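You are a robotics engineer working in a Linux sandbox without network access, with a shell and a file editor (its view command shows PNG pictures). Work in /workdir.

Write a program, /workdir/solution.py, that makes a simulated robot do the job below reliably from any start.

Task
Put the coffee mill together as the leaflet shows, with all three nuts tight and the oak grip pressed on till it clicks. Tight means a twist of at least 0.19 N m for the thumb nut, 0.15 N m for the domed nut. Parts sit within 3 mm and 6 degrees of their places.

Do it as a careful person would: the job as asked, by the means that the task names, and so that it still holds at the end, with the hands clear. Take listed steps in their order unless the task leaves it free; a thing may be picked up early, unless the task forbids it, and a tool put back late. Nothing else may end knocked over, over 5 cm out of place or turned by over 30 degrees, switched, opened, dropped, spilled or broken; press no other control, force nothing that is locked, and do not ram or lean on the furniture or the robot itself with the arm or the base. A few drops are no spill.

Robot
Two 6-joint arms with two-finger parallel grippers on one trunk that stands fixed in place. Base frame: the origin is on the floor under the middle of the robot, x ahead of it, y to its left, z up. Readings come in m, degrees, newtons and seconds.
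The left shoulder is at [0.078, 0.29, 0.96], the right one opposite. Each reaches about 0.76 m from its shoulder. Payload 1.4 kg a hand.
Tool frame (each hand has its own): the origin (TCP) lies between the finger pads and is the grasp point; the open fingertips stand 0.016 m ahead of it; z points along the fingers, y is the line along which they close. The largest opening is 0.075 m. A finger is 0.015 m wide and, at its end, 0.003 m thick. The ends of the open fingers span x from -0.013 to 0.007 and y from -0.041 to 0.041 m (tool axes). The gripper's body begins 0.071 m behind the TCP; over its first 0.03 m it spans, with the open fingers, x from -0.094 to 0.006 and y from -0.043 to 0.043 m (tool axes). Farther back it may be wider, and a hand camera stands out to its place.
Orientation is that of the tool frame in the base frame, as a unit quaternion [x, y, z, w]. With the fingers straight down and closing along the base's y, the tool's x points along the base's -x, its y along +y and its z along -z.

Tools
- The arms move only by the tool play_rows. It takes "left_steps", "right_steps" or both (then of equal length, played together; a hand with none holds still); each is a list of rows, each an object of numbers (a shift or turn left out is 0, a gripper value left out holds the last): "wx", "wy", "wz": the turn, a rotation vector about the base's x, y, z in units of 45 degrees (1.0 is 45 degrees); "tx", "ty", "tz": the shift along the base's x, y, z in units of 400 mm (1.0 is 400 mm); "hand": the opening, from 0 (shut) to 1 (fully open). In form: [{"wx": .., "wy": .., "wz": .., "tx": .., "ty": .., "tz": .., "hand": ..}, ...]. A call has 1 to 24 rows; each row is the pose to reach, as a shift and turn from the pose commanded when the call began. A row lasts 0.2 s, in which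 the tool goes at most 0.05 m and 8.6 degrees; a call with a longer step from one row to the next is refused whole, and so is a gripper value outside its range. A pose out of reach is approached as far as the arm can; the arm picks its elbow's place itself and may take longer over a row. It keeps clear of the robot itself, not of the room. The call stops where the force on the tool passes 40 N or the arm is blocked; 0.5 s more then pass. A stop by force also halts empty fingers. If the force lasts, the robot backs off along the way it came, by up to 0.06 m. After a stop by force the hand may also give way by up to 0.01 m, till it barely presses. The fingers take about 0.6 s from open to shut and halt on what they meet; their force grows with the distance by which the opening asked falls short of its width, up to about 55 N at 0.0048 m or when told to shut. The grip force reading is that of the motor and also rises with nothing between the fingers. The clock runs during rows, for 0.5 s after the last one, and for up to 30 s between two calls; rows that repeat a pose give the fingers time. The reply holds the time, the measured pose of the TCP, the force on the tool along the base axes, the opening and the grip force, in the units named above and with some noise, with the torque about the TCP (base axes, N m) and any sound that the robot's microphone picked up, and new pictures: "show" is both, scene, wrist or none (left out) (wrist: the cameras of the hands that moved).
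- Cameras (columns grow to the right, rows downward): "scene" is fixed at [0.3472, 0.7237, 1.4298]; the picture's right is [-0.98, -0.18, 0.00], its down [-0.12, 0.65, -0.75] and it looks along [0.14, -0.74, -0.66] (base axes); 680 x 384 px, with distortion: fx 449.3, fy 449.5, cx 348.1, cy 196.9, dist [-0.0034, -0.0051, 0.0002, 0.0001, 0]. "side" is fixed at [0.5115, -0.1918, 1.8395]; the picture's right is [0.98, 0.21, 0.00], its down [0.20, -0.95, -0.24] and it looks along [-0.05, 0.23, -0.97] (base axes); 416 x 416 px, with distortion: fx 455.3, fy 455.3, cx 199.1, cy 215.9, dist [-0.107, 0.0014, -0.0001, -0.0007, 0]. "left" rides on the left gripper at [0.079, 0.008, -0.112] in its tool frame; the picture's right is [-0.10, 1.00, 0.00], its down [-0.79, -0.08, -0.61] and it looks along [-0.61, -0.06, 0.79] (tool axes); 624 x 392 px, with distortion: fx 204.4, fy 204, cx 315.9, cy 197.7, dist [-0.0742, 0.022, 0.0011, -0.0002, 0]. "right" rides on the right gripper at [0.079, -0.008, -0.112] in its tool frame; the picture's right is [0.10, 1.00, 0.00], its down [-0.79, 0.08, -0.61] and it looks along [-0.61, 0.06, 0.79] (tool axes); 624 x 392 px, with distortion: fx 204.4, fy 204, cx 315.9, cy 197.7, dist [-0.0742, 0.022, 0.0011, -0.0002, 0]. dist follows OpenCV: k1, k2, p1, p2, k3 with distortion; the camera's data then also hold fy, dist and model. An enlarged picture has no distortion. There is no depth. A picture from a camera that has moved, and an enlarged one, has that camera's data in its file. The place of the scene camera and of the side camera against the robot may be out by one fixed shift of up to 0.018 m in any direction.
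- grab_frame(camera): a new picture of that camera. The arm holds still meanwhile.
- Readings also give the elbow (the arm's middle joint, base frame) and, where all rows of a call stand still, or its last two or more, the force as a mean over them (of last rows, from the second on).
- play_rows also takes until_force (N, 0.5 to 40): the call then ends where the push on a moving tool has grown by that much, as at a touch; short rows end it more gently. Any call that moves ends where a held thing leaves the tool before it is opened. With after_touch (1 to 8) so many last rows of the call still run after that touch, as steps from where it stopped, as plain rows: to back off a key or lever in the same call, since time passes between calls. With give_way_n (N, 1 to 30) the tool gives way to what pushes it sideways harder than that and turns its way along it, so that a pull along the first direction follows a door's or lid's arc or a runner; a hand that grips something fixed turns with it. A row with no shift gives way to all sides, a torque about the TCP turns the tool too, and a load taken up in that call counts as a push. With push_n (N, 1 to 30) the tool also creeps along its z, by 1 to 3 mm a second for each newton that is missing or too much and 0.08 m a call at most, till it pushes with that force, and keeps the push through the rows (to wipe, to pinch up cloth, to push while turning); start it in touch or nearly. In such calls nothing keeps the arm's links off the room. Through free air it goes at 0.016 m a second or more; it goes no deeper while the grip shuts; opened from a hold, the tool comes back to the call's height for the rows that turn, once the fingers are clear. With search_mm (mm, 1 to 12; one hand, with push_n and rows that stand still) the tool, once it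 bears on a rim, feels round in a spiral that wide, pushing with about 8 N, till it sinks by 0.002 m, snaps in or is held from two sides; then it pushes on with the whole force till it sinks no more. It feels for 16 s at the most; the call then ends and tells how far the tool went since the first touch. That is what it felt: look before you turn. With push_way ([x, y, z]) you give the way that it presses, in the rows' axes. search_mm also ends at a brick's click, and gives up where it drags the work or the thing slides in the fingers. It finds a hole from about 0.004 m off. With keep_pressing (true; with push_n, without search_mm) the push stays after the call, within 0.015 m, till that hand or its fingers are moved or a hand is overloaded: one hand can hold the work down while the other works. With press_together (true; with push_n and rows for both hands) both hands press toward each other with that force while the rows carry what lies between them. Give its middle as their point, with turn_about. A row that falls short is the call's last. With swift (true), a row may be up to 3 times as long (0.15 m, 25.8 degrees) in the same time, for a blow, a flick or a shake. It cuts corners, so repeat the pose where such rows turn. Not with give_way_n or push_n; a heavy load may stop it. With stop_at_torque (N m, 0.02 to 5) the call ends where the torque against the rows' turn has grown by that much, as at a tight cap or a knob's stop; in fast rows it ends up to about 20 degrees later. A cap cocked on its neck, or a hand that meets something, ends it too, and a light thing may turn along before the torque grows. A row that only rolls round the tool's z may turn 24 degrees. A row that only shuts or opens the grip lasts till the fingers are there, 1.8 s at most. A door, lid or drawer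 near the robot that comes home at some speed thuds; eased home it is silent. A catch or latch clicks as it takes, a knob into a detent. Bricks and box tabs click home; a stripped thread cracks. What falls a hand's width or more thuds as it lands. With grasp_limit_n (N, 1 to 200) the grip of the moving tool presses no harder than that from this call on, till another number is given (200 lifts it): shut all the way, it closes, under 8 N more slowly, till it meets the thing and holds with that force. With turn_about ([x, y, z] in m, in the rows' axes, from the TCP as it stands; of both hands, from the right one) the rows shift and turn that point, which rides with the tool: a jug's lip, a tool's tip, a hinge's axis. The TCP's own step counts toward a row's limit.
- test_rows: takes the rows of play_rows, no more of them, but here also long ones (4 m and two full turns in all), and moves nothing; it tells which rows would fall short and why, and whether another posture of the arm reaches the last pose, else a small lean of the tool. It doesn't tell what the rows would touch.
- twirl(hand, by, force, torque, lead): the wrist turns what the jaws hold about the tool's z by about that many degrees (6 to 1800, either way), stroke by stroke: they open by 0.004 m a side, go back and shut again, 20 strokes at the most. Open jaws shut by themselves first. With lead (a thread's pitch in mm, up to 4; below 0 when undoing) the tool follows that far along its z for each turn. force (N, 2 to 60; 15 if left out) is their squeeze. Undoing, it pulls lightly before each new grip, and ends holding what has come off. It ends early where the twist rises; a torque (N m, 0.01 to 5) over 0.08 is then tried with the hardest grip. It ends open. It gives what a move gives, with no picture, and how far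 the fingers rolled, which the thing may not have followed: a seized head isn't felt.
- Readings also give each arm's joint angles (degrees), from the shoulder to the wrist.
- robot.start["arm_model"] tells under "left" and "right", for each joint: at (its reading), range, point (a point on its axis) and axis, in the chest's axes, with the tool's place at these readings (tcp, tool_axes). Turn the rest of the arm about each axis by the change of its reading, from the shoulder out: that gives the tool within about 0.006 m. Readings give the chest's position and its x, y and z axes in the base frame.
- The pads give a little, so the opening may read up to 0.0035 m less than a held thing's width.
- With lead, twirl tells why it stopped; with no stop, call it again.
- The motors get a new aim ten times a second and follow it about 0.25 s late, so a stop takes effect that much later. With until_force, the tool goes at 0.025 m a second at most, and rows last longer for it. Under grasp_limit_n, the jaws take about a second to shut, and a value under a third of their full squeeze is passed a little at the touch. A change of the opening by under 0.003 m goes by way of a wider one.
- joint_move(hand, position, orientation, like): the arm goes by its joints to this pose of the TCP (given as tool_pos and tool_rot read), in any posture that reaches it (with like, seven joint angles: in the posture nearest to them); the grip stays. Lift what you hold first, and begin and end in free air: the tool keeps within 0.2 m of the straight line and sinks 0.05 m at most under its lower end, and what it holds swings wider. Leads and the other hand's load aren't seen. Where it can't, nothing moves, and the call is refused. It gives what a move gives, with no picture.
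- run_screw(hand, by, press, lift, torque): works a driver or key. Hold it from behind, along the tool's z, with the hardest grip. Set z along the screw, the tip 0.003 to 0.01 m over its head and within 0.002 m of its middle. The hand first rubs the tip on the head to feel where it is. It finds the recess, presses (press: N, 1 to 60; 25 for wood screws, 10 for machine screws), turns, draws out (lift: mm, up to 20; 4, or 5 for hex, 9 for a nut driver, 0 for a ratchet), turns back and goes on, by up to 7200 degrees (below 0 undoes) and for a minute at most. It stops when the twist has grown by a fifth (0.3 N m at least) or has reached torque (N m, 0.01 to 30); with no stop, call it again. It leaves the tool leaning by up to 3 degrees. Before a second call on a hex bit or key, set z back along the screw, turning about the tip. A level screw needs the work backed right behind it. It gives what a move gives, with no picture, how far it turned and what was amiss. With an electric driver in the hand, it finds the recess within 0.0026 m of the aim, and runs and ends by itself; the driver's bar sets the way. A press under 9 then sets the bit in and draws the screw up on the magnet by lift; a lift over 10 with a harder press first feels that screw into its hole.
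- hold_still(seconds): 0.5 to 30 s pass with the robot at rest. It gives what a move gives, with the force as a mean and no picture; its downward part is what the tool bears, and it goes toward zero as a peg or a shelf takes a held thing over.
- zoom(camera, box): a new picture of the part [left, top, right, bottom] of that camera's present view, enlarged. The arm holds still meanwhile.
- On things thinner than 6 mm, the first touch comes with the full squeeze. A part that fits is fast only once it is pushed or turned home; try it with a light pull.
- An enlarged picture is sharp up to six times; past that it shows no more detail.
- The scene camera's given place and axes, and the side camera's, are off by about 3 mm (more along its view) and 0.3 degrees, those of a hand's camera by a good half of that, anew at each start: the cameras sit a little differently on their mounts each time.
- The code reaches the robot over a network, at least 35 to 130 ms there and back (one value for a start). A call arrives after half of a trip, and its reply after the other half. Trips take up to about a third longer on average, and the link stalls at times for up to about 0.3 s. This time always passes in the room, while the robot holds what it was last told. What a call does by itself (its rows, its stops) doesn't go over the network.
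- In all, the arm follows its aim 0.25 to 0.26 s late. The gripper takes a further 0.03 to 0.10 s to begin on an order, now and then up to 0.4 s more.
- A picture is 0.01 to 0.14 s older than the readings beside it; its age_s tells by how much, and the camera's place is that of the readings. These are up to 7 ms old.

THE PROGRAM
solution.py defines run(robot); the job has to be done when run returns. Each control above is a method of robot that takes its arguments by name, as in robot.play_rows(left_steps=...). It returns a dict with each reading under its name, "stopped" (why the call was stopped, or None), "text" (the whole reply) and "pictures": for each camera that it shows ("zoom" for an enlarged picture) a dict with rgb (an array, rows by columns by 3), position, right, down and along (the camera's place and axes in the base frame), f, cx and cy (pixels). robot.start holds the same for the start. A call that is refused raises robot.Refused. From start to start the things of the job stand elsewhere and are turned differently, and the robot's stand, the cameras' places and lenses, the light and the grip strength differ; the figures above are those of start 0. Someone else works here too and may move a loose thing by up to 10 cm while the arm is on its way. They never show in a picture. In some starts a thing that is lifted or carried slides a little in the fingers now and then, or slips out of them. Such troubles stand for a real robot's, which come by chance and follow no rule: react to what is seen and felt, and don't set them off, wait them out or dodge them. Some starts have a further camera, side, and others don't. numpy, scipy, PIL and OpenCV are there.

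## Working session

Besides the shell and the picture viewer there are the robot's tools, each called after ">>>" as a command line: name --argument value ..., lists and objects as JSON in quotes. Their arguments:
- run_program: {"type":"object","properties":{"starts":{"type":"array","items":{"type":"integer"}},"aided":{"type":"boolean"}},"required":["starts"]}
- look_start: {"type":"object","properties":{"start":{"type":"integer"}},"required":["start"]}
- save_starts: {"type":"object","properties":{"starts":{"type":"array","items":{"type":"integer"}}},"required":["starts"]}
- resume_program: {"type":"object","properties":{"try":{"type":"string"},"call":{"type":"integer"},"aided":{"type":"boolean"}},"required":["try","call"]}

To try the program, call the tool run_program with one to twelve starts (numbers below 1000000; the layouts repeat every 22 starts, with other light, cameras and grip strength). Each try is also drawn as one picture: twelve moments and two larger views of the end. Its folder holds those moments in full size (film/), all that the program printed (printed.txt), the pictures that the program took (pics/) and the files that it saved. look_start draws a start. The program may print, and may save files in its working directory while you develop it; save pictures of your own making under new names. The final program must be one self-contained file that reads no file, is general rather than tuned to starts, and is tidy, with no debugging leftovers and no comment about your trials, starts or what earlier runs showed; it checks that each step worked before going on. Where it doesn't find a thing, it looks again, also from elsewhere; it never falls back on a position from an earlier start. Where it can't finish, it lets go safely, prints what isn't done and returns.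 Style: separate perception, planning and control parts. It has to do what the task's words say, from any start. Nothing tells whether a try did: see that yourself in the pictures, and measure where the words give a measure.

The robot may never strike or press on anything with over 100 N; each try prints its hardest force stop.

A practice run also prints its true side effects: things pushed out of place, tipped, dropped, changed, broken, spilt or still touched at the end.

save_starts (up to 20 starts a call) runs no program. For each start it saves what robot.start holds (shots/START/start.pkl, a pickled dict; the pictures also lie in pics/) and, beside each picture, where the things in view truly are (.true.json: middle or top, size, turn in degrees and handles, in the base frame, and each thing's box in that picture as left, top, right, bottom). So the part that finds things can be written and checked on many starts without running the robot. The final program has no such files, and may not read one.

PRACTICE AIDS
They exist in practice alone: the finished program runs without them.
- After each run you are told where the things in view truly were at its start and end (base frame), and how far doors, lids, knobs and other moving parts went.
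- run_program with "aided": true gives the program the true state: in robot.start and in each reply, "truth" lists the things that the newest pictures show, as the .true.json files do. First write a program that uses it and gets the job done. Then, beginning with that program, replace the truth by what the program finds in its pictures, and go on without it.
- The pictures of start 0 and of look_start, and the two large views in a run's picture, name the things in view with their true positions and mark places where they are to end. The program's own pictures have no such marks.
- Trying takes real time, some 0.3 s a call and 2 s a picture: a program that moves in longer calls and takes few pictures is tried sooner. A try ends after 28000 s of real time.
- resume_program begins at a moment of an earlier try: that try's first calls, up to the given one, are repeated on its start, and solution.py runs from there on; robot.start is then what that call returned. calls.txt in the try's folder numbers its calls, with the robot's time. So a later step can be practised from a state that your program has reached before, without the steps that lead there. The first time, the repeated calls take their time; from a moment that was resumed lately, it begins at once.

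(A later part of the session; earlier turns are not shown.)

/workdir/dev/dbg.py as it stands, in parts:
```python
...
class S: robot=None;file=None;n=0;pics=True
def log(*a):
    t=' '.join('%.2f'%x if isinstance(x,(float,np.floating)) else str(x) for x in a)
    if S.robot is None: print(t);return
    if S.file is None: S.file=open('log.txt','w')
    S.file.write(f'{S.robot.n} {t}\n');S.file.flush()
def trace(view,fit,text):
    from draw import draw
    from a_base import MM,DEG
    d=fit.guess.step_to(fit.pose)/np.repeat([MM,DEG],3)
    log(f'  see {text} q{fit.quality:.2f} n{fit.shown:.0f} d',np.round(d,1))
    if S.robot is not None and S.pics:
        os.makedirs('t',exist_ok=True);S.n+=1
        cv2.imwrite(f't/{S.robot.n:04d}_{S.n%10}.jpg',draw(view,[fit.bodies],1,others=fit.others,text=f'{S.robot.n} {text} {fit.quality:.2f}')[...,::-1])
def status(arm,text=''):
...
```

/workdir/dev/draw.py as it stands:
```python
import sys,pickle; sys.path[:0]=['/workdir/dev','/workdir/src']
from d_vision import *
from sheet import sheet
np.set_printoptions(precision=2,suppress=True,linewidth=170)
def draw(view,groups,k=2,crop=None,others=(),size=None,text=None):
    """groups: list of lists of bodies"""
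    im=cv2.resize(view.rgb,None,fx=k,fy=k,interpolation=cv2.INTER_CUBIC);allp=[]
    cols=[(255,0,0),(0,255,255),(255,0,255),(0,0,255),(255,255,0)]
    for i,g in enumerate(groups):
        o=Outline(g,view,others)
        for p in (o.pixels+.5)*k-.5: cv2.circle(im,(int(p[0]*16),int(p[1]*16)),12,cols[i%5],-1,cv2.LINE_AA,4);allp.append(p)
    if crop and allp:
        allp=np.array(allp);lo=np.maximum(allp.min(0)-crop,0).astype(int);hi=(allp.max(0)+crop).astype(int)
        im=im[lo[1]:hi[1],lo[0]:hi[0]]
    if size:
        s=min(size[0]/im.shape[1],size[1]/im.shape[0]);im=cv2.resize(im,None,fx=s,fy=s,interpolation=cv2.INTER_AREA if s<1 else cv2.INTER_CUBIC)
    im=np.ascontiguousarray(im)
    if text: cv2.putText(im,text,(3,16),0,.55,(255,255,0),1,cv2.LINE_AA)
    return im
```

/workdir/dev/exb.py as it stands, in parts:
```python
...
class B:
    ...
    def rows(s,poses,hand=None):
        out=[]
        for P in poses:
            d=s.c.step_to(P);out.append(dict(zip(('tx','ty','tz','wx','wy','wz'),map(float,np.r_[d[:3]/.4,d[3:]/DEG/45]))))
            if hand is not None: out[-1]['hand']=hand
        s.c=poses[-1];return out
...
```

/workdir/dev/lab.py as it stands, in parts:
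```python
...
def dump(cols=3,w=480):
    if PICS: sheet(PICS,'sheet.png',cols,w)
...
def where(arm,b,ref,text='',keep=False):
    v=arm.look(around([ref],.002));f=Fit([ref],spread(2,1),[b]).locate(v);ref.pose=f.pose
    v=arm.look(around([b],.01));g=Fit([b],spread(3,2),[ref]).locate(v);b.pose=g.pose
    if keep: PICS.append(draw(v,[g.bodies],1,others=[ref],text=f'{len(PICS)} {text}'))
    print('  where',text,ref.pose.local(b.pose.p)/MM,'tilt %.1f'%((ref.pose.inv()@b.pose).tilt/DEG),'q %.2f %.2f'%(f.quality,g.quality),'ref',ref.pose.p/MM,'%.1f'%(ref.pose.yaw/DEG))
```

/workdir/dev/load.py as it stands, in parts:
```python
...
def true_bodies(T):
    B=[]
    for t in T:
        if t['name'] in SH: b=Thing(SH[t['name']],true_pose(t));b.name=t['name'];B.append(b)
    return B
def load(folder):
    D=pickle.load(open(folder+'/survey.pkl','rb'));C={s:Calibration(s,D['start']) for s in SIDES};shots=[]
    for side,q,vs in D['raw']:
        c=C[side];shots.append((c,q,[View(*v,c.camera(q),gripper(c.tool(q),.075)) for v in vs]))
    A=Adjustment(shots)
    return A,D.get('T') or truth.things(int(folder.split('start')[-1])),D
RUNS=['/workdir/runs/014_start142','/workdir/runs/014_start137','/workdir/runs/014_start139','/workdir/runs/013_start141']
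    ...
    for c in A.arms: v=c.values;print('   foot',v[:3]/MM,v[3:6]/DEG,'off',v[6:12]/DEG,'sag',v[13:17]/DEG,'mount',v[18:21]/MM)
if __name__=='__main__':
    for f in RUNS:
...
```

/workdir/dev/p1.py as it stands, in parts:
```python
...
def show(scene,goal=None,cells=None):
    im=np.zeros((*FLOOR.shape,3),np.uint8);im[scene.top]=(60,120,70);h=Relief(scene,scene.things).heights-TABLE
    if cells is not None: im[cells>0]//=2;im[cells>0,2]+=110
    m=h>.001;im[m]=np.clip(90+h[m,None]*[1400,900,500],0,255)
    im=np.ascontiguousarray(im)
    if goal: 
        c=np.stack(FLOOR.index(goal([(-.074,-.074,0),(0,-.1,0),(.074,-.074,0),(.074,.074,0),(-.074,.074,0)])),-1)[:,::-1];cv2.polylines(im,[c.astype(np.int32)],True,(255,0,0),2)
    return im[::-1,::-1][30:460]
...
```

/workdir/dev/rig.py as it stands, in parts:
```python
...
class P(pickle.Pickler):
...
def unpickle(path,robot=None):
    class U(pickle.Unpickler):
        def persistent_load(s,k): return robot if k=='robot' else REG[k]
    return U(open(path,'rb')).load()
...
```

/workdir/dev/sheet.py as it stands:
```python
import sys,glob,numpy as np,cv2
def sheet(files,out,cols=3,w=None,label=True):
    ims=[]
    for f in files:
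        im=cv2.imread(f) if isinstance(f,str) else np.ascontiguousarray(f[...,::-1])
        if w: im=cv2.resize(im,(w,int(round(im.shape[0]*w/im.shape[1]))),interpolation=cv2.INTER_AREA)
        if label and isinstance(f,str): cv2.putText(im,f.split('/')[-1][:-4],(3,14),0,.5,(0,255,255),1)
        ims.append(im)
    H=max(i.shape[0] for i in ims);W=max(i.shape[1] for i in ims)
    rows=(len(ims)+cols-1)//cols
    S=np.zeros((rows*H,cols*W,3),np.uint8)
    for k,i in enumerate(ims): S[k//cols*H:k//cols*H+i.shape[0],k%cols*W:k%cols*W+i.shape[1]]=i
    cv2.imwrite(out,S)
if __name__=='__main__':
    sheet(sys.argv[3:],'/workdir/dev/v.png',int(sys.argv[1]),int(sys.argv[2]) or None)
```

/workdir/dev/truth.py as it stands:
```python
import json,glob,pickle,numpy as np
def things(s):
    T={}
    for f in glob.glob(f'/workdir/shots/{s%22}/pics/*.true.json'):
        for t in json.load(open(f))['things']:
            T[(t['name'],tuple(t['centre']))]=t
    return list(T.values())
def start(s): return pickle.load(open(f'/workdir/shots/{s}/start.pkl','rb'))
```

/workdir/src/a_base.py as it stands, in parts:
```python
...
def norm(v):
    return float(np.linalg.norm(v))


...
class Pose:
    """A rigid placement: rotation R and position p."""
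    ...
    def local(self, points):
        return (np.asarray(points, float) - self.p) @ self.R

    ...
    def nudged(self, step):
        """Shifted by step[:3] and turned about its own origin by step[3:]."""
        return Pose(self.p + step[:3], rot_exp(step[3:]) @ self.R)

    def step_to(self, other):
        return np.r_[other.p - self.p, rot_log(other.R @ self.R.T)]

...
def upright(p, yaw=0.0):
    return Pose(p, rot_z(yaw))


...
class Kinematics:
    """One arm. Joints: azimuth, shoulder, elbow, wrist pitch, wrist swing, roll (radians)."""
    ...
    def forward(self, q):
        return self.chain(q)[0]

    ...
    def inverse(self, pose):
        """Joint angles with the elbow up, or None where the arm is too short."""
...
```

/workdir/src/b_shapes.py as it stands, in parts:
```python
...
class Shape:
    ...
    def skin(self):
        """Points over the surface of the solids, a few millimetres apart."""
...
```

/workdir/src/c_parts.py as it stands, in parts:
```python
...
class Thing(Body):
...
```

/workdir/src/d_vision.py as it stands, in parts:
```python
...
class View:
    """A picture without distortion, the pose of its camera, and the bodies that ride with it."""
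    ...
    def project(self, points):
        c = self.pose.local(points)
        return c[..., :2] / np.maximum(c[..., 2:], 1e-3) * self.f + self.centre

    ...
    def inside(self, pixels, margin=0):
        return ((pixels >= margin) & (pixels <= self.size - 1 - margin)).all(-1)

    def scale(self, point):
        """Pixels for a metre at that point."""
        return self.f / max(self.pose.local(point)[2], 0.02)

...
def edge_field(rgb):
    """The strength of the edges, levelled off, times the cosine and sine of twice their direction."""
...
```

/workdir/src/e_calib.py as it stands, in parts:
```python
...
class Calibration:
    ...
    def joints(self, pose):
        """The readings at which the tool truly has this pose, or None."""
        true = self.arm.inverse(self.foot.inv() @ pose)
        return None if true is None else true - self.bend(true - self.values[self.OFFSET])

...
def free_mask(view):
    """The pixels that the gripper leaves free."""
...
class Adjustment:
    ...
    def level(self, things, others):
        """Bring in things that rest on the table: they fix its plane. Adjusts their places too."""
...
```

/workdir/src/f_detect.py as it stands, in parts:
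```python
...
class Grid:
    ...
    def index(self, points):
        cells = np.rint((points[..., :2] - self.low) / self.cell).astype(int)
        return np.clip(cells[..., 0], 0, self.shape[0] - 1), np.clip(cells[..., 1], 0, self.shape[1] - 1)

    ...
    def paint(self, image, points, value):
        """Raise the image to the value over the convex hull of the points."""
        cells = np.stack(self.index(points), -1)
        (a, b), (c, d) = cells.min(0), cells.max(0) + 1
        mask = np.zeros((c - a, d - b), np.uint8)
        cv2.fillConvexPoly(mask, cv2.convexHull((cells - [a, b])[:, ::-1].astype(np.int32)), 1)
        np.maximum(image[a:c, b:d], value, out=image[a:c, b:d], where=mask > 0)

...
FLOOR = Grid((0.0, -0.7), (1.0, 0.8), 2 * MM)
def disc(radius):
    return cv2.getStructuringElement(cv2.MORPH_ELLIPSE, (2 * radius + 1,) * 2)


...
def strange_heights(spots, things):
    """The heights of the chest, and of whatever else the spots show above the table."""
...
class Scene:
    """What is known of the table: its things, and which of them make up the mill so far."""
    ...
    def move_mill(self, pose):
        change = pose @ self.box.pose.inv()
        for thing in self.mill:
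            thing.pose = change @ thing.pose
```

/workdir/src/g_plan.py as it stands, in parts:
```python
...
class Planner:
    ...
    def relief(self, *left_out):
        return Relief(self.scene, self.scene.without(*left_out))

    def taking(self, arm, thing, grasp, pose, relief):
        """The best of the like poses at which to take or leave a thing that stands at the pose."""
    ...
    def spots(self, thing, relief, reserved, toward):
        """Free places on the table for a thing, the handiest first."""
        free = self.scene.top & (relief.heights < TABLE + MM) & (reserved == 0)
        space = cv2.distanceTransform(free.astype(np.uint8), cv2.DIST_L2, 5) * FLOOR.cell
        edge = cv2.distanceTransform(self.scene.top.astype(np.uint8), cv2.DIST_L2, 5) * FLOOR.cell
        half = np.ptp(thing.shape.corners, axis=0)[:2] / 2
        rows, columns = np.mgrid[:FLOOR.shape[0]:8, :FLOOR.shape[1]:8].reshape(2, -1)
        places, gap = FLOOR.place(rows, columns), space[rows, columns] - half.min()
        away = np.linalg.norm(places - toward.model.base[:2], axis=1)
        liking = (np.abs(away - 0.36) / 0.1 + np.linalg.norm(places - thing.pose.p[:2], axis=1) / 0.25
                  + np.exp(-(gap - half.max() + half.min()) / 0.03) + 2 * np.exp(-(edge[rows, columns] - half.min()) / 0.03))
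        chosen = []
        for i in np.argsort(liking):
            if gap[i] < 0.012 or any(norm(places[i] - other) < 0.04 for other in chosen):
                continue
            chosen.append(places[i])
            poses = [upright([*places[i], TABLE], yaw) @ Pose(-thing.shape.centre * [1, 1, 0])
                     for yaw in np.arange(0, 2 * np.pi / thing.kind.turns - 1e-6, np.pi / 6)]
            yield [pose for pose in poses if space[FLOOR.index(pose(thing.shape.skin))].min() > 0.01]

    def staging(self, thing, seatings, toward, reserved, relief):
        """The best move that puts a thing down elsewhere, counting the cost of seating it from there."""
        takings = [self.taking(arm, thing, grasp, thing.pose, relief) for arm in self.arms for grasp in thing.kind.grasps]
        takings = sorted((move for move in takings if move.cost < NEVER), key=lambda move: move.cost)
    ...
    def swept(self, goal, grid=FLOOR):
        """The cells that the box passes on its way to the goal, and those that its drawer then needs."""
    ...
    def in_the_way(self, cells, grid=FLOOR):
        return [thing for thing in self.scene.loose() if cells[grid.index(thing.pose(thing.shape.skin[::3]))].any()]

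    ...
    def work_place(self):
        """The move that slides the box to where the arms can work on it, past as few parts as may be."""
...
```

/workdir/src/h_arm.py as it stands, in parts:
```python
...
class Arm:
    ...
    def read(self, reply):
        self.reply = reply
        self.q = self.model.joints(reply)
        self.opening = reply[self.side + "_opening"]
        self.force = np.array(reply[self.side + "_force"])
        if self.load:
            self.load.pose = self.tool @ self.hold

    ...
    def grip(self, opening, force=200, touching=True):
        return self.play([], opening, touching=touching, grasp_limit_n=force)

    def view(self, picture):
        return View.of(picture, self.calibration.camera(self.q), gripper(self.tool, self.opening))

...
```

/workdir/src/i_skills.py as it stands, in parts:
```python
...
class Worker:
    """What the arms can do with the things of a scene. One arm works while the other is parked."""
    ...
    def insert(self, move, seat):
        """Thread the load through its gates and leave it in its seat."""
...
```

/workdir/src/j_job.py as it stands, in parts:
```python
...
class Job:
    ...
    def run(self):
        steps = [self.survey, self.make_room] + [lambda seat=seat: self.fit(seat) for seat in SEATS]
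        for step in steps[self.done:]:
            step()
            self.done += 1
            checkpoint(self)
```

```bash
cd /workdir; cat > dev/dry.py <<'E'
"""planner dry run with an ideal robot"""
from rig import *
import j_job,i_skills
class Fake:
    Refused=RuntimeError
    def __init__(s,start):
        s.start=start;s.K={k:Kinematics(k,start) for k in SIDES};s.q={k:s.K[k].joints(start) for k in SIDES};s.t=0;s.open={k:.075 for k in SIDES};s.width=0
    def play_rows(s,**kw):
        side='left' if 'left_steps' in kw else 'right';K=s.K[side];o=K.forward(s.q[side]);rows=kw[side+'_steps']
        r=rows[-1];P_=o.nudged(np.array([r[k] for k in('tx','ty','tz','wx','wy','wz')])*np.repeat([.4,45*DEG],3))
        s.q[side]=K.inverse(P_);s.t+=.2*len(rows)+.6
        if 'hand' in r: s.open[side]=max(r['hand']*.075,s.width-.001 if 'grasp_limit_n' in kw else 0)
        return {'t':s.t,'stopped':None,'text':'',side+'_opening':s.open[side],side+'_force':[0,0,0],'q':s.q[side]}
Arm.FRICTION=np.zeros(6)+1e-6
_j=Kinematics.joints;Kinematics.joints=lambda s,r:r['q'] if 'q' in r else _j(s,r)
def sight(s,arm,bodies,cov,margin,view=None):
    f=Fit(bodies,cov);f.quality=.8;return f
Worker.sight=sight;Arm.look=lambda s,*a,**k:None
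_c=Worker.close_on
def close_on(s,move):
    move.arm.robot.width=move.grasp.width;return _c(s,move)
Worker.close_on=close_on
builtins.status=lambda *a:None;builtins.checkpoint=lambda j:None
builtins.log=lambda *a:dbg.log(*a) if not str(a[0]).startswith(' ') else None
def setup(n):
    job=Job(Fake(truth.start(n)));B=true_bodies(truth.things(n));s=[b for b in B if b.kind is SPINDLE][0];B+=[Thing(RACK,upright([*s.pose.p[:2],TABLE],s.pose.yaw))]
    f=f'/workdir/maps/{n}.pkl'
    if os.path.exists(f): top,strange=pickle.load(open(f,'rb'))
    else:
        top=np.zeros(FLOOR.shape,np.uint8);FLOOR.paint(top,np.concatenate([b.pose(b.shape.corners) for b in B]),1);top=cv2.dilate(top,disc(10))>0;strange=strange_heights(np.zeros((0,3)),B)
    job.scene=Scene(B,top,strange);job.worker=Worker(job.arms,job.scene);job.done=1
    return job
if __name__=='__main__':
    for n in map(int,sys.argv[1:]):
        print('== layout',n);job=setup(n);t=time.process_time()
        try: job.run()
        except Exception: print(traceback.format_exc()[-700:])
        print('cpu %.0f sim %.0f'%(time.process_time()-t,job.arms[0].robot.t))
E
python dev/dry.py 13 19 20
```

```text
== layout 13
work place 3.65 left [0.4  0.21 0.74] -59.00 from [0.42 0.17 0.74] -44.00
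Traceback (most recent call last):
  File "/workdir/dev/dry.py", line 36, in <module>
    try: job.run()
         ~~~~~~~^^
  File "/workdir/src/j_job.py", line 66, in run
    step()
    ~~~~^^
  File "/workdir/src/j_job.py", line 41, in make_room
    log('CLEAR', thing.kind.name, move.cost, move.arm.side, move.end.p)
                                             ^^^^^^^^^^^^^
AttributeError: 'NoneType' object has no attribute 'side'

cpu 10 sim 0
== layout 19
work place 4.18 left [0.38 0.18 0.74] -136.00 from [0.44 0.15 0.74] -46.00
Traceback (most recent call last):
  File "/workdir/dev/dry.py", line 36, in <module>
    try: job.run()
         ~~~~~~~^^
  File "/workdir/src/j_job.py", line 66, in run
    step()
    ~~~~^^
  File "/workdir/src/j_job.py", line 41, in make_room
    log('CLEAR', thing.kind.name, move.cost, move.arm.side, move.end.p)
                                             ^^^^^^^^^^^^^
AttributeError: 'NoneType' object has no attribute 'side'

cpu 12 sim 0
== layout 20
work place 2.88 right [0.32 0.03 0.74] 133.00 from [0.42 0.11 0.74] 133.00
CLEAR thumb nut 0.18 right [ 0.5  -0.09  0.74]
CLEAR thumb nut 0.42 right [ 0.38 -0.09  0.74]
MOVE drawer False 1.48 left [0.19 0.11 0.74] lean 20.00
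MOVE drawer True 0.81 left [0.29 0.32 0.74] lean 0.00
MOVE ring burr True 1.51 left [0.29 0.42 0.74] lean 10.00
MOVE spindle True 1.51 left [0.65 0.05 0.75] lean 50.00
MOVE spacer True 1.67 right [ 0.42 -0.07  0.74] lean 10.00
MOVE spacer True 1.67 right [ 0.48 -0.17  0.74] lean 10.00
MOVE hopper True 0.51 left [0.4  0.3  0.74] lean 28.00
MOVE bridge True 2.52 right [ 0.59 -0.12  0.74] lean 20.00
MOVE thumb nut True 0.61 right [ 0.38 -0.09  0.74] lean 10.00
MOVE thumb nut True 0.62 right [ 0.5  -0.09  0.74] lean 10.00
MOVE spring True 1.70 right [ 0.47 -0.04  0.74] lean 10.00
+ [lambda seat=seat: self.fit(seat) for seat in SEATS]
                                                               ~~~~~~~~^^^^^^
  File "/workdir/src/j_job.py", line 60, in fit
    worker.insert(move, seat)
    ~~~~~~~~~~~~~^^^^^^^^^^^^
  File "/workdir/src/i_skills.py", line 190, in insert
    self.align(arm, lambda: at(gate + 0.003), 0.35 * MM)
    ~~~~~~~~~~^^^^^^^^^^^^^^^^^^^^^^^^^^^^^^^^^^^^^^^^^^
  File "/workdir/src/i_skills.py", line 158, in align
    arm.line(target() @ arm.hold.inv(), pace=0.005)
    ~~~~~~~~^^^^^^^^^^^^^^^^^^^^^^^^^^^^^^^^^^^^^^^
  File "/workdir/src/h_arm.py", line 97, in line
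    raise Trouble("the arm does not reach")
a_base.Trouble: the arm does not reach

cpu 10 sim 326
```

```bash
cd /workdir; python - <<'E'
p='src/f_detect.py';s=open(p).read()
s=s.replace("""            thing.pose = change @ thing.pose
""","""            thing.pose = pose if thing is self.box else change @ thing.pose
""")
open(p,'w').write(s)
E
cat > dev/p2.py <<'E'
from dry import *
from p1 import show
from sheet import sheet
ims=[]
for n in map(int,sys.argv[1:]):
    job=setup(n);pl=job.worker.planner;m=pl.work_place();res=pl.swept(m.end) if m.end else None
    if m.end:
      for t in pl.in_the_way(res):
        r=pl.relief(t);print(n,t.kind.name,t.pose.p,min(pl.taking(a,t,g,t.pose,r).cost for a in job.arms for g in t.kind.grasps))
    ims.append(show(job.scene,m.end,res))
sheet(ims,'/workdir/dev/v.png',2)
E
python dev/dry.py 20 | tail -8; python dev/p2.py 13 19
```

```text
MOVE spring True 1.70 right [ 0.47 -0.04  0.74] lean 10.00
MOVE grind wheel True 0.10 right [ 0.44 -0.14  0.74] lean 10.00
MOVE collar True 0.93 left [0.58 0.13 0.74] lean 20.00
MOVE crank False 0.82 left [0.52 0.04 0.74] lean 30.00
MOVE crank True 0.28 left [0.32 0.29 0.74] lean 10.00
MOVE domed nut True 0.69 right [ 0.5  -0.21  0.74] lean 10.00
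MOVE oak grip True 0.08 left [0.5  0.24 0.74] lean 10.00
cpu 12 sim 476
13 drawer [0.22 0.22 0.74] 0.0054306398380010315
13 crank [0.32 0.01 0.74] 0.02181989535556963
19 drawer [0.23 0.2  0.74] 0.0006969640826257705
```

```bash
cd /workdir; python - <<'E'
p='src/g_plan.py';s=open(p).read()
s=s.replace("""            chosen.append(places[i])
            poses = [upright([*places[i], TABLE], yaw) @ Pose(-thing.shape.centre * [1, 1, 0])
                     for yaw in np.arange(0, 2 * np.pi / thing.kind.turns - 1e-6, np.pi / 6)]
            yield [pose for pose in poses if space[FLOOR.index(pose(thing.shape.skin))].min() > 0.01]
""","""            poses = [upright([*places[i], TABLE], yaw) @ Pose(-thing.shape.centre * [1, 1, 0])
                     for yaw in np.arange(0, 2 * np.pi / thing.kind.turns - 1e-6, np.pi / 6)]
            poses = [pose for pose in poses if space[FLOOR.index(pose(thing.shape.skin[::3]))].min() > 0.01]
            if poses:
                chosen.append(places[i])
                yield poses
""")
open(p,'w').write(s)
E
python dev/dry.py 13 19 | grep -v MOVE
```

```text
== layout 13
work place 3.65 left [0.4  0.21 0.74] -59.00 from [0.42 0.17 0.74] -44.00
Traceback (most recent call last):
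  File "/workdir/dev/dry.py", line 36, in <module>
    try: job.run()
         ~~~~~~~^^
  File "/workdir/src/j_job.py", line 66, in run
    step()
    ~~~~^^
  File "/workdir/src/j_job.py", line 41, in make_room
    log('CLEAR', thing.kind.name, move.cost, move.arm.side, move.end.p)
                                             ^^^^^^^^^^^^^
AttributeError: 'NoneType' object has no attribute 'side'

cpu 10 sim 0
== layout 19
work place 4.18 left [0.38 0.18 0.74] -136.00 from [0.44 0.15 0.74] -46.00
Traceback (most recent call last):
  File "/workdir/dev/dry.py", line 36, in <module>
    try: job.run()
         ~~~~~~~^^
  File "/workdir/src/j_job.py", line 66, in run
    step()
    ~~~~^^
  File "/workdir/src/j_job.py", line 41, in make_room
    log('CLEAR', thing.kind.name, move.cost, move.arm.side, move.end.p)
                                             ^^^^^^^^^^^^^
AttributeError: 'NoneType' object has no attribute 'side'

cpu 11 sim 0
```

>>> run_program --starts '[20]'

```text
start 20: the program ran to its end; ended at 103 s after 94 calls; force stops 0; side effects: mill drawer is still touched; picture: runs/020_start20/film.png
truly, at the start (base frame, m): mill box middle [0.423, 0.115, 0.816], turned 133.0 degrees; grounds drawer middle [0.219, 0.134, 0.763], turned -50.0 degrees; ring burr middle [0.291, 0.419, 0.75], turned -33.0 degrees; burr spindle middle [0.65, 0.047, 0.82], turned -60.0 degrees; copper hopper middle [0.398, 0.303, 0.76], turned 36.0 degrees; iron bridge middle [0.589, -0.122, 0.748], turned 6.0 degrees; coil spring middle [0.473, -0.04, 0.748], turned 107.0 degrees; grind wheel middle [0.436, -0.14, 0.746], turned -122.0 degrees; nylon collar middle [0.579, 0.134, 0.745], turned -78.0 degrees; iron crank middle [0.529, 0.002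, 0.757], turned -72.0 degrees; long brass spacer middle [0.416, -0.066, 0.761], turned -115.0 degrees; long brass spacer middle [0.478, -0.165, 0.761], turned -149.0 degrees; domed nut middle [0.5, -0.214, 0.751], turned 127.0 degrees; oak grip middle [0.499, 0.245, 0.758], turned 123.0 degrees; thumb nut middle [0.287, 0.056, 0.746], turned 80.0 degrees; thumb nut middle [0.342, -0.07, 0.746], turned -106.0 degrees
truly, at the end (base frame, m): mill box middle [0.423, 0.115, 0.816], turned 133.0 degrees; grounds drawer middle [0.406, 0.426, 0.786], turned -120.0 degrees; ring burr middle [0.291, 0.419, 0.75], turned -33.0 degrees; burr spindle middle [0.65, 0.047, 0.82], turned -60.0 degrees; copper hopper middle [0.398, 0.303, 0.76], turned 36.0 degrees; iron bridge middle [0.589, -0.122, 0.748], turned 6.0 degrees; coil spring middle [0.473, -0.04, 0.748], turned 107.0 degrees; grind wheel middle [0.436, -0.14, 0.746], turned -122.0 degrees; nylon collar middle [0.579, 0.134, 0.745], turned -78.0 degrees; iron crank middle [0.529, 0.002, 0.757], turned -72.0 degrees; long brass spacer middle [0.416, -0.066, 0.761], turned -115.0 degrees; long brass spacer middle [0.478, -0.165, 0.761], turned -149.0 degrees; domed nut middle [0.5, -0.214, 0.751], turned 127.0 degrees; oak grip middle [0.499, 0.245, 0.758], turned 123.0 degrees; thumb nut middle [0.287, 0.056, 0.746], turned 80.0 degrees; thumb nut middle [0.342, -0.07, 0.746], turned -106.0 degrees
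Traceback (most recent call last):
  File "/workdir/dev/rig.py", line 44, in go
    (then or Job.run)(job)
    ~~~~~~~~~~~~~~~~~^^^^^
  File "/workdir/src/j_job.py", line 66, in run
    step()
    ~~~~^^
  File "/workdir/src/j_job.py", line 43, in make_room
    worker.leave(move)
    ~~~~~~~~~~~~^^^^^^
  File "/workdir/src/i_skills.py", line 128, in leave
    self.watch_load(arm)
    ~~~~~~~~~~~~~~~^^^^^
  File "/workdir/src/i_skills.py", line 59, in watch_load
    raise Lost(thing)
i_skills.Lost: the drawer is not where it was
```

```bash
cd /workdir; cat > dev/ts.py <<'E'
"""sheet of trace pictures: ts.py run first last [cols width]"""
import sys,glob;sys.path.insert(0,'/workdir/dev')
from sheet import sheet
d=glob.glob(f'/workdir/runs/{sys.argv[1]}*')[0];fs=sorted(glob.glob(d+'/t/*.jpg'));num=lambda f:int(f.split('/')[-1][:4])
sel=sys.argv[2]
if ',' in sel: keep=set(map(int,sel.split(',')));fs=[f for f in fs if num(f) in keep]
else: a,b=map(int,sel.split('-'));fs=[f for f in fs if a<=num(f)<=b]
sheet(fs,'/workdir/dev/v.png',int(sys.argv[3]) if len(sys.argv)>3 else 3,int(sys.argv[4]) if len(sys.argv)>4 else 480,False)
E
head -20 runs/020_start20/log.txt; python dev/ts.py 020 0-999 2 560
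```

```text
84 level [13  3  3 10  9  6 10  7 10 12  8  0  1  8 11  7 12 10 11  9] [13  6  6  8 14 11 13 12 15 14 12 13  8  7  8] 2.36
84 CHECKPOINT 84 done 1 cpu 8
84 work place 3.48 right [0.28 0.09 0.74] 178.06 from [0.42 0.11 0.74] 133.06
84 CLEAR drawer 1.36 left [0.36 0.46 0.74]
85   travel: t92 short [0. 0. 0. 0. 0. 0.] F [0. 0. 1.] open 19.0  
86   see drawer q0.62 n268 d [-1.  -4.3  6.2  0.  -0.2 -0.1]
88   see drawer q0.60 n264 d [ 0.2 -0.2 -0.6 -0.1  0.1  0. ]
89   off [ 1.69 -1.2   0.81]
90   grip: t96 short [-0.7  0.6 -0.2  0.1  0.2  0. ] F [-1.  1.  0.] open 6.4  
91   lift: t98 short [0. 0. 0. 0. 0. 0.] F [-2. -1. -6.] open 6.4  
92   see drawer q0.48 n247 d [-0.8 -0.1 -2.7 -2.1 -2.6 -0.5]
93   travel: t103 short [0. 0. 0. 0. 0. 0.] F [ 0. -0.  5.] open 6.4  
94   see drawer q0.38 n265 d [ 0.5  0.6 -0.1 -0.6  0.4 -1.2]
94 Traceback (most recent call last):
  File "/workdir/dev/rig.py", line 44, in go
    (then or Job.run)(job)
    ~~~~~~~~~~~~~~~~~^^^^^
  File "/workdir/src/j_job.py", line 66, in run
    step()
    ~~~~^^
```

View /workdir/dev/v.png

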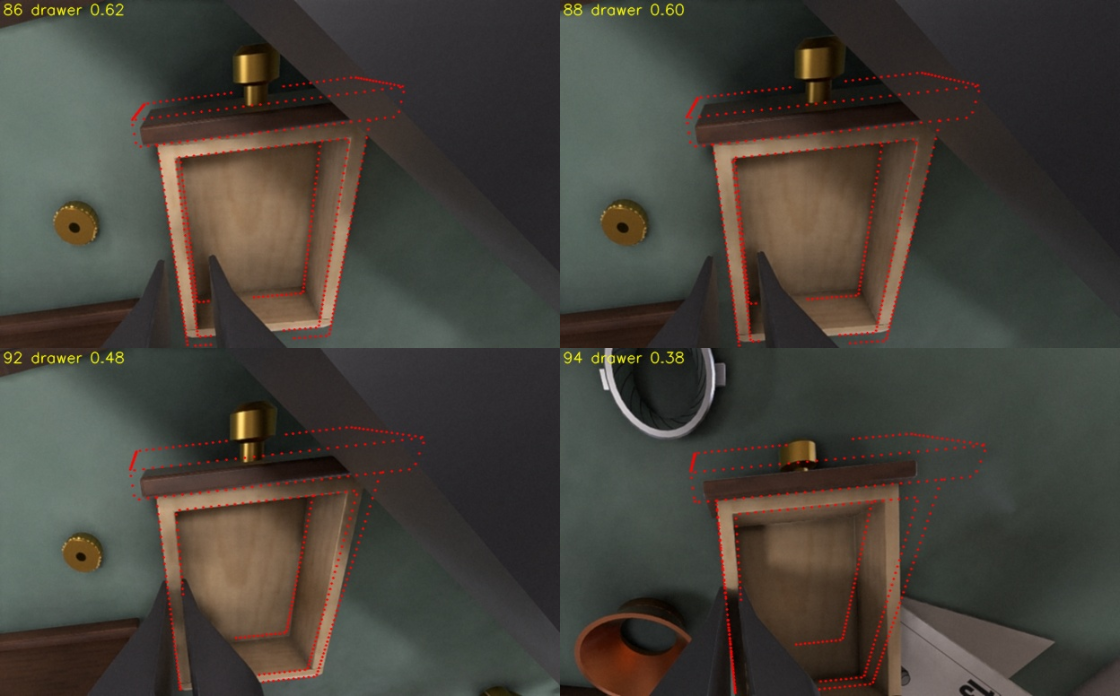

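```bash
cd /workdir; cat dev/dims.py | head -60; cat > dev/m5.py <<'E'
from load import *
ims=[]
for f in RUNS[:2]+['/workdir/runs/020_start20']:
    A,T,D=load(f);B=true_bodies(T);A.level([b for b in B if b.pose.tilt<.1 and b.pose.p[2]<.742],[])
    d=[b for b in B if b.kind is DRAWER][0];vs=[]
    for _,_,views in A.shots:
        for v in views:
            if v.inside(v.project(d.pose(d.shape.corners)),0).all(): vs.append(v)
    vs.sort(key=lambda v:-v.scale(d.centre))
    for v in vs[:6:2]: ims.append(draw(v,[[d]],3,crop=25,size=(420,330)))
sheet(ims,'/workdir/dev/v.png',3)
E
python dev/m5.py
```

```text
"""parametric shapes for measuring"""
from b_shapes import *
def box(p):
    s=Shape();bx,by,bz,x,y0,y1,z,ow,oz,sx,sz,pr,nw,nw2,nl,sy=[p[k] for k in 'bx by bz x y0 y1 z ow oz sx sz pr nw nw2 nl sy'.split()]
    s.block((-bx,bx),(-by,by),(0,bz),1,.5,.5)
    s.block((-x,x),(y0,y1),(oz,z),top=1).block((-x,-ow),(y0,y1),(bz,oz)).block((ow,x),(y0,y1),(bz,oz)).block((-ow,ow),(y1-10,y1),(bz,oz))
    for a in(-x,x):
        for b in(y0,y1): s.line([(a,b,bz),(a,b,z)],.7)
    s.line([(-ow,y0,bz),(-ow,y0,oz),(ow,y0,oz),(ow,y0,bz)],.7)
    s.line([(-ow,y0,bz),(-x,y0,bz),(-x,y1,bz),(x,y1,bz),(x,y0,bz),(ow,y0,bz)],.3)
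    s.circle(pr,z,1,(0,sy))
    s.line([(-nw,sy-pr,z),(-nw,sy-nl,z),(nw,sy-nl,z),(nw,sy-pr,z)],1,1);s.line([(-nw2,sy+pr,z),(-nw2,sy+nl,z),(nw2,sy+nl,z),(nw2,sy+pr,z)],1,1)
    s.line([(-p['px'],y0,p['p0']),(p['px'],y0,p['p0']),(p['px'],y0,p['p1']),(-p['px'],y0,p['p1']),(-p['px'],y0,p['p0'])],1)
    s.circle(p['hr'],p['pz'],1,(0,sy))
    for a in(-sx,sx): s.turned([(p['sr'],z,0),(p['sr'],p['tz'],.5),(p['sr'],sz-1,0),(2,sz,.5),(0,sz,0)],at=(a,sy),outline=1)
    return s
P0=dict(box=dict(bx=74,by=76,bz=10,x=65,y0=-66,y1=66,z=83,ow=43,oz=52,sx=54,sz=153,pr=23.5,nw=4.5,nw2=4.5,nl=29.5,sy=0,px=28,p0=60,p1=76,hr=4,pz=70,sr=3,tz=138))
P0['box'].update(z=86,oz=55,p0=65,p1=80,tz=138,pz=73,bz=12,pr=24,nl=30)
def disc(p): return Shape().turned([(p['h'],0,.3),(p['r0'],0,.6),(p['r0'],p['z']-.3,0),(p['r'],p['z'],1),(p['h'],p['z'],1),(p['h'],0,0)])
def ring(p):
    s=Shape().turned([(p['hb'],0,.5),(p['r'],0,.3),(p['r'],p['z']-.3,0),(p['rt'],p['z'],1),(p['h'],p['z'],1),(p['hb'],0,0)])
    s.block((-p['w'],p['w']),(p['r']-.5,p['l']),(p['z0'],p['z1']),top=1).block((-p['w2'],p['w2']),(-p['l'],.5-p['r']),(p['z0'],p['z1']),top=1);return s
def hopper(p): return Shape().turned([(p['hb'],0,.5),(p['r0'],0,.5),(p['r0'],p['z1'],.5),(p['r'],p['z'],1),(p['h'],p['z'],1),(p['h1'],p['z2'],.7),(p['hb'],0,0)])
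def bridge(p):
    s=Shape().block((-p['x'],p['x']),(-p['y'],p['y']),(0,p['z']),1,.3,.7).turned([(p['h'],p['z'],0),(p['r'],p['z'],.7),(p['r'],p['z2'],1),(p['h'],p['z2'],1),(p['h'],p['z'],0)])
    for a in(-1,1): s.circle(p['hr'],p['z'],1,(a*p['sx'],0))
    return s
def crank(p):
    s=Shape().block((p['x0'],p['x1']),(-p['y'],p['y']),(0,p['z']),1,.3,.7).frame((-p['s'],p['s']),(-p['s'],p['s']),p['z'],1,1.5)
    return s.turned([(p['r'],p['z'],.3),(p['r'],p['z2']-1,0),(p['rt'],p['z2'],1),(0,p['z2'],0)],at=(p['px'],0))
def dome(p): return Shape().turned([(0,0,0),(p['r'],0,.5),(p['r'],p['z'],.7),(p['r1'],p['z'],.7),(p['r2'],p['z']+3,0),(p['r3'],p['z']+6,0),(p['r4'],p['z2']-.7,0),(0,p['z2'],0)])
def grip(p): return Shape().turned([(0,0,0),(p['r0'],0,.7),(p['r1'],10,0),(p['r'],p['z1'],.5),(p['r2'],p['z2'],.3),(p['r3'],p['z'],.5),(0,p['z'],0)],outline=1)
def drawer(p):
    s=Shape().block((-p['fx'],p['fx']),(p['fy'],0),(p['f0'],p['fz']),1,.5,.5)
    x,xi,y,yi,y0,z=[p[k] for k in 'x xi y yi y0 z'.split()]
    s.block((-x,-xi),(0,y),(0,z)).block((xi,x),(0,y),(0,z)).block((-xi,xi),(yi,y),(0,z)).block((-xi,xi),(0,y0),(0,z)).block((-xi,xi),(0,y),(0,p['b']))
    s.line([(-x,0,z),(-x,y,z),(x,y,z),(x,0,z)]).line([(-x,0,0),(-x,y,0),(x,y,0),(x,0,0)],.5).frame((-xi,xi),(y0,yi),z,.8).frame((-xi,xi),(y0,yi),p['b'],.2)
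    for a in(-x,x): s.line([(a,y,0),(a,y,z)],.5)
    return s
def spindle(p):
    s=Shape().turned([(0,0,0),(4,0,0),(4,p['z0'],0),(p['r0'],p['z0'],.7),(p['r1'],p['z1'],.7),(p['r'],p['z1'],.5),(p['r'],p['z2'],.7),(p['rt'],p['z2'],0),(p['rt'],p['z3'],0),(p['rt'],p['z']-1,0),(p['rt']-1,p['z'],.5),(0,p['z'],0)],outline=1)
    return s
def rack(p):
    s=Shape().block((p['x0'],p['x1']),(-p['y'],p['y']),(0,p['z']),1,.5,.7)
    for a in(0,p['d'],2*p['d']): s.circle(p['h'],p['z'],.7*(a!=0)+1e-3,(a,0))
    return s
MAKE={'mill box':(box,P0['box'],[]),
'thumb nut':(disc,dict(h=3.2,r0=12,r=11.5,z=12),['z']),'long brass spacer':(disc,dict(h=3.4,r0=7,r=6.8,z=42),['z']),'grind wheel':(disc,dict(h=5.5,r0=20,r=19.5,z=12),['z']),
'nylon collar':(disc,dict(h=5.5,r0=12.3,r=12,z=10),['z']),'coil spring':(disc,dict(h=6.5,r0=9,r=8.7,z=15),[]),
'ring burr':(ring,dict(hb=15,r=23,rt=22.7,z=20,h=20,w=4,w2=4,l=29,z0=0,z1=8),['z','z0']),
'copper hopper':(hopper,dict(hb=23.5,r0=26,z1=9,r=42,z=41,h=39,h1=21,z2=9),['z']),
'iron bridge':(bridge,dict(x=66,y=12,z=12,h=5.4,r=10,z2=16,hr=3.5,sx=54),['z2']),
'iron crank':(crank,dict(x0=-11,x1=97,y=9.5,z=12,s=3.8,r=3.2,rt=2.3,z2=34,px=86),['z2']),
'domed nut':(dome,dict(r=12,z=14,r1=10.5,r2=9.8,r3=7.8,r4=4,z2=23),['z2']),
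'oak grip':(grip,dict(r0=9,r1=11.3,r=13,z1=20,r2=12.5,z2=32,r3=9,z=37),['z']),
'grounds drawer':(drawer,dict(fx=50,fy=-10,f0=0,fz=46,x=42,xi=35,y=115,yi=108,y0=7,z=40,b=5),['fz','f0']),
'burr spindle':(spindle,dict(z0=13,r0=14,r1=7,z1=33,r=5,z2=120,rt=3,z3=130,z=145),['z','z3'])}
def guess(t,S):
    c=S.centre;R=rot_z(t['yaw']*DEG);p=np.array(t['centre'])-R@c;p[2]=t['foot_top_z'][0];return Pose(p,R)
def box(p):
level [13  3  3  9 10  7  7  7  9 10 11  2  2  7 10  7 11  7  7  9] [15 10  9 14 12 10 13 11 11  7  8 11  8 12] 2.43
level [12  6  8 10  9  6  7  5  8 12  8  0  0  9  8 11 11 10 14  8] [11  8  7  6 14 13  8 12  6 12 13 16 11 13 12] 2.33
level [13  3  3 10  9  6 10  7 10 12  8  0  1  8 11  7 12 10 11  9] [13  6  6  8 14 11 13 12 15 14 12 13  8  7  8] 2.36
```

View /workdir/dev/v.png

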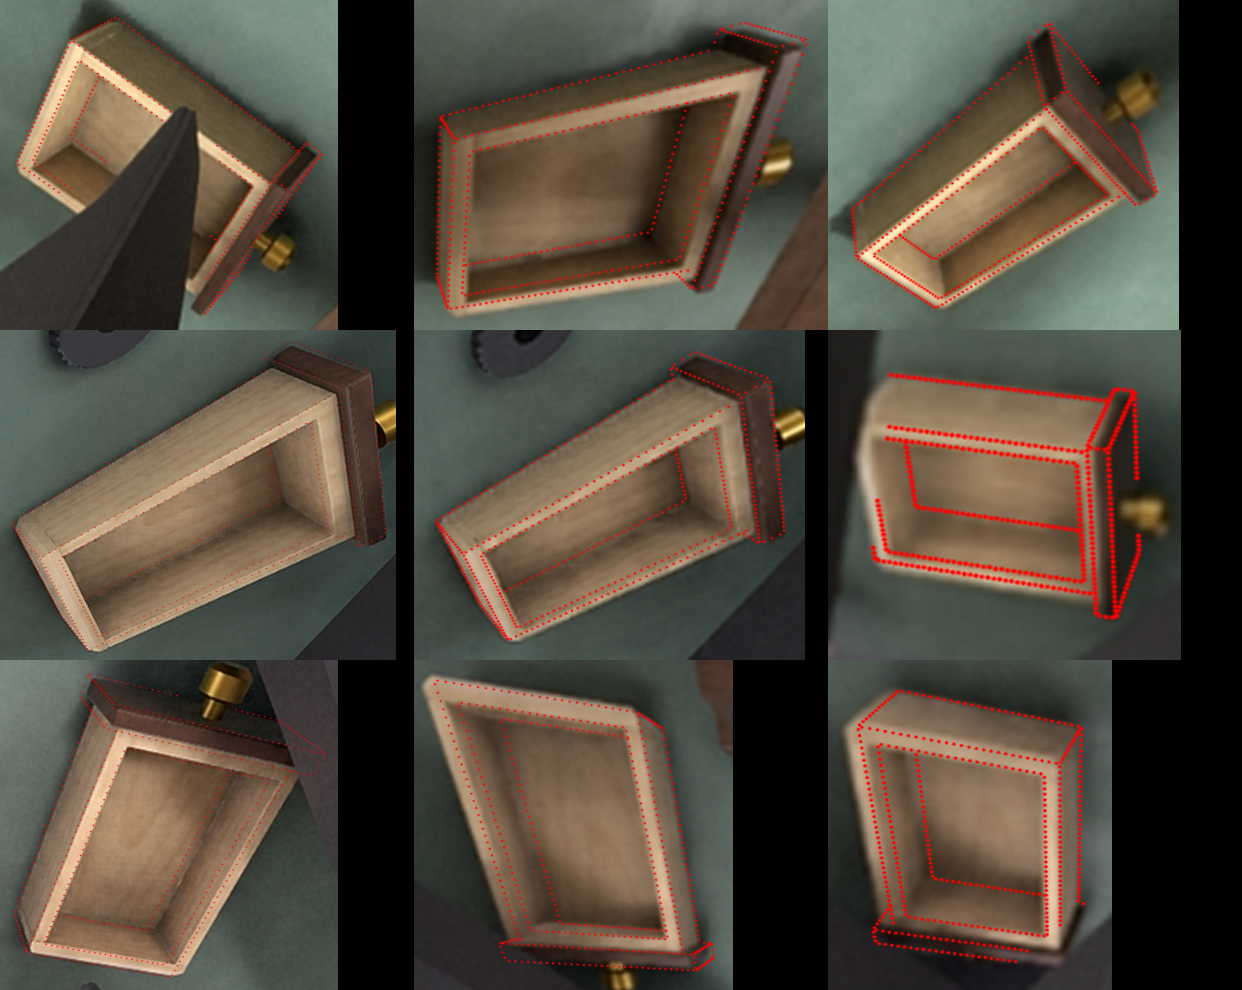

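```bash
cd /workdir; ls runs/020_start20/pics | tail -8; python - <<'E'
p='dev/dbg.py';s=open(p).read()
s=s.replace("""        cv2.imwrite(f't/""","""        import rig
        with open(f't/{S.robot.n:04d}_{S.n%10}.pkl','wb') as f: rig.P(f).dump((view.f,view.centre,view.pose,view.riders,fit))
        cv2.imwrite(f't/""")
open(p,'w').write(s)
E
cat >> dev/rig.py <<'E'
def replay(run,n):
    """(view, fit) of a traced look"""
    import glob
    d=glob.glob(f'/workdir/runs/{run}*')[0];out=[]
    for f in sorted(glob.glob(f'{d}/t/{n:04d}_*.pkl'),key=os.path.getmtime):
        f_,c,pose,riders,fit=unpickle(f);rgb=cv2.imread(glob.glob(f'{d}/pics/{n:03d}_*.png')[0])[...,::-1].copy()
        out.append((View(rgb,f_,c,pose,riders),fit))
    return out
E
cat > dev/m6.py <<'E'
from rig import *
from draw import *
job=unpickle('/workdir/runs/020_start20/state_84.pkl');T=true_bodies(truth.things(20))
for a,b in zip(job.scene.things,T): print(a.kind.name,b.pose.step_to(a.pose)[[0,1,2,5]]/[MM,MM,MM,DEG])
E
python dev/m6.py; cat runs/020_start20/pics/086_zoom.json; sed -n 85,88p runs/020_start20/calls.txt | cut -c1-200
```

```text
097_zoom.json
097_zoom.png
099_zoom.json
099_zoom.png
104_zoom.json
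104_zoom.png
106_zoom.json
106_zoom.png
box [2.81 0.28 0.   0.06]
drawer [ 4.01 -1.71  0.    0.03]
ring burr [ 3.72 -1.14  0.   -0.28]
spindle [0. 0. 0. 0.]
hopper [ 3.39 -0.71  0.   -0.25]
bridge [1.62 0.78 0.   0.28]
spring [ 2.25  1.45  0.   -0.01]
grind wheel [2.07 2.12 0.   0.04]
collar [ 2.12  0.33  0.   -0.13]
crank [ 2.11  0.8   0.   -0.03]
spacer [ 2.93  1.85  0.   -0.04]
spacer [ 1.57  1.87  0.   -0.02]
domed nut [1.63 1.59 0.   0.01]
oak grip [ 2.55  0.18  0.   -0.09]
thumb nut [ 2.95  2.03  0.   -0.02]
thumb nut [2.73 1.62 0.   0.04]
85 91.5 s play_rows
86 91.5 s zoom
87 93.1 s play_rows
88 93.2 s zoomcat: runs/020_start20/pics/086_zoom.json: No such file or directory
```

```bash
cd /workdir; df -h . | tail -1; ls runs/020_start20/film | head -20; python - <<'E'
import cv2,glob
fs=sorted(glob.glob('/workdir/runs/020_start20/film/*'));a=cv2.imread(fs[-1]);print(a.shape,fs[-1])
E
python dev/sheet.py 2 700 $(ls runs/020_start20/film/*|tail -4)
```

```text
/dev/vda        252G  2.8G   79G   4% /
00_0s.png
01_6s.png
02_14s.png
03_27s.png
04_33s.png
05_39s.png
06_45s.png
07_52s.png
08_57s.png
09_91s.png
10_98s.png
11_103s.png
(400, 640, 3) /workdir/runs/020_start20/film/11_103s.png
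```

View /workdir/dev/v.png

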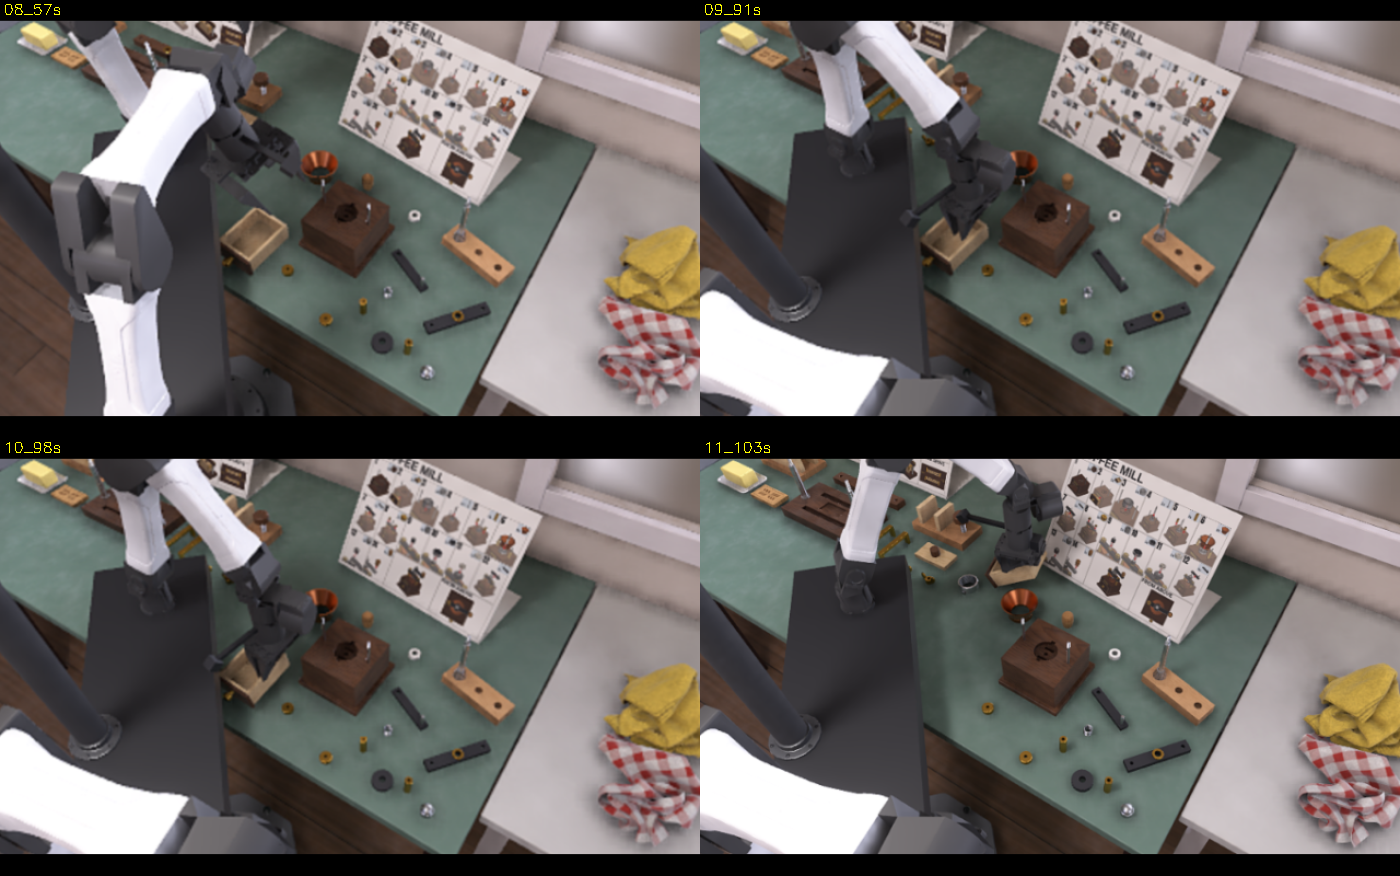

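```bash
cd /workdir; cat > dev/m7.py <<'E'
from load import *
ims=[]
for f in RUNS[:2]+['/workdir/runs/020_start20']:
    A,T,D=load(f);B=true_bodies(T);A.level([b for b in B if b.pose.tilt<.1 and b.pose.p[2]<.742],[])
    X,Z=np.meshgrid(np.arange(.12,.2,.001),np.arange(.74,.92,.001));Y=np.arange(-.4,.4,.01);S=np.zeros(X.shape);N=np.zeros(X.shape)
    P=np.stack(np.broadcast_arrays(X[...,None],Y,Z[...,None]),-1)
    for v in A.views:
        E=np.linalg.norm(edge_field(v.rgb),axis=2)*(free_mask(v)>0);px=v.project(P);ok=v.inside(px,2)&(v.pose.local(P)[...,2]>.05)
        px=np.where(ok[...,None],px,0).round().astype(int);e=(E[px[...,1],px[...,0]]*ok).sum(-1);n=ok.sum(-1);S+=e;N+=n
    S/=N+100;ims.append(cv2.resize(np.dstack([np.clip(S/S.max()*255,0,255).astype(np.uint8)]*3)[::-1],None,fx=3,fy=3))
    m=(S==ndimage.maximum_filter(S,9));print(f[-9:],[(round(X[i],3),round(Z[i],3),round(S[i],2)) for i in sorted(zip(*np.nonzero(m)),key=lambda i:-S[i])[:4]])
E
python dev/m7.py | sed 's/np.float64//g' | grep -v level
```

```text
_start142 [((0.162), (0.793), (0.47)), ((0.163), (0.857), (0.4)), ((0.138), (0.746), (0.25)), ((0.145), (0.777), (0.21))]
_start137 [((0.162), (0.795), (0.38)), ((0.162), (0.859), (0.31)), ((0.187), (0.742), (0.21)), ((0.193), (0.749), (0.21))]
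0_start20 [((0.167), (0.795), (0.34)), ((0.167), (0.858), (0.34)), ((0.144), (0.745), (0.23)), ((0.196), (0.909), (0.2))]
```

```bash
cd /workdir; cat > dev/m8.py <<'E'
from load import *
for n in range(22):
    B=true_bodies(truth.things(n));print(n,[(b.kind.name,round(b.pose(b.shape.corners)[:,0].min(),3)) for b in B if b.pose(b.shape.corners)[:,0].min()<.205],end='; ')
E
python dev/m8.py | sed 's/np.float64//g'
```

```text
0 []; 1 []; 2 []; 3 [('drawer', (0.151))]; 4 []; 5 [('drawer', (0.164)), ('ring burr', (0.178))]; 6 []; 7 []; 8 []; 9 []; 10 []; 11 []; 12 [('drawer', (0.185)), ('hopper', (0.189))]; 13 [('drawer', (0.181))]; 14 []; 15 []; 16 []; 17 [('drawer', (0.178))]; 18 []; 19 [('drawer', (0.183))]; 20 [('drawer', (0.148))]; 21 []; 
```

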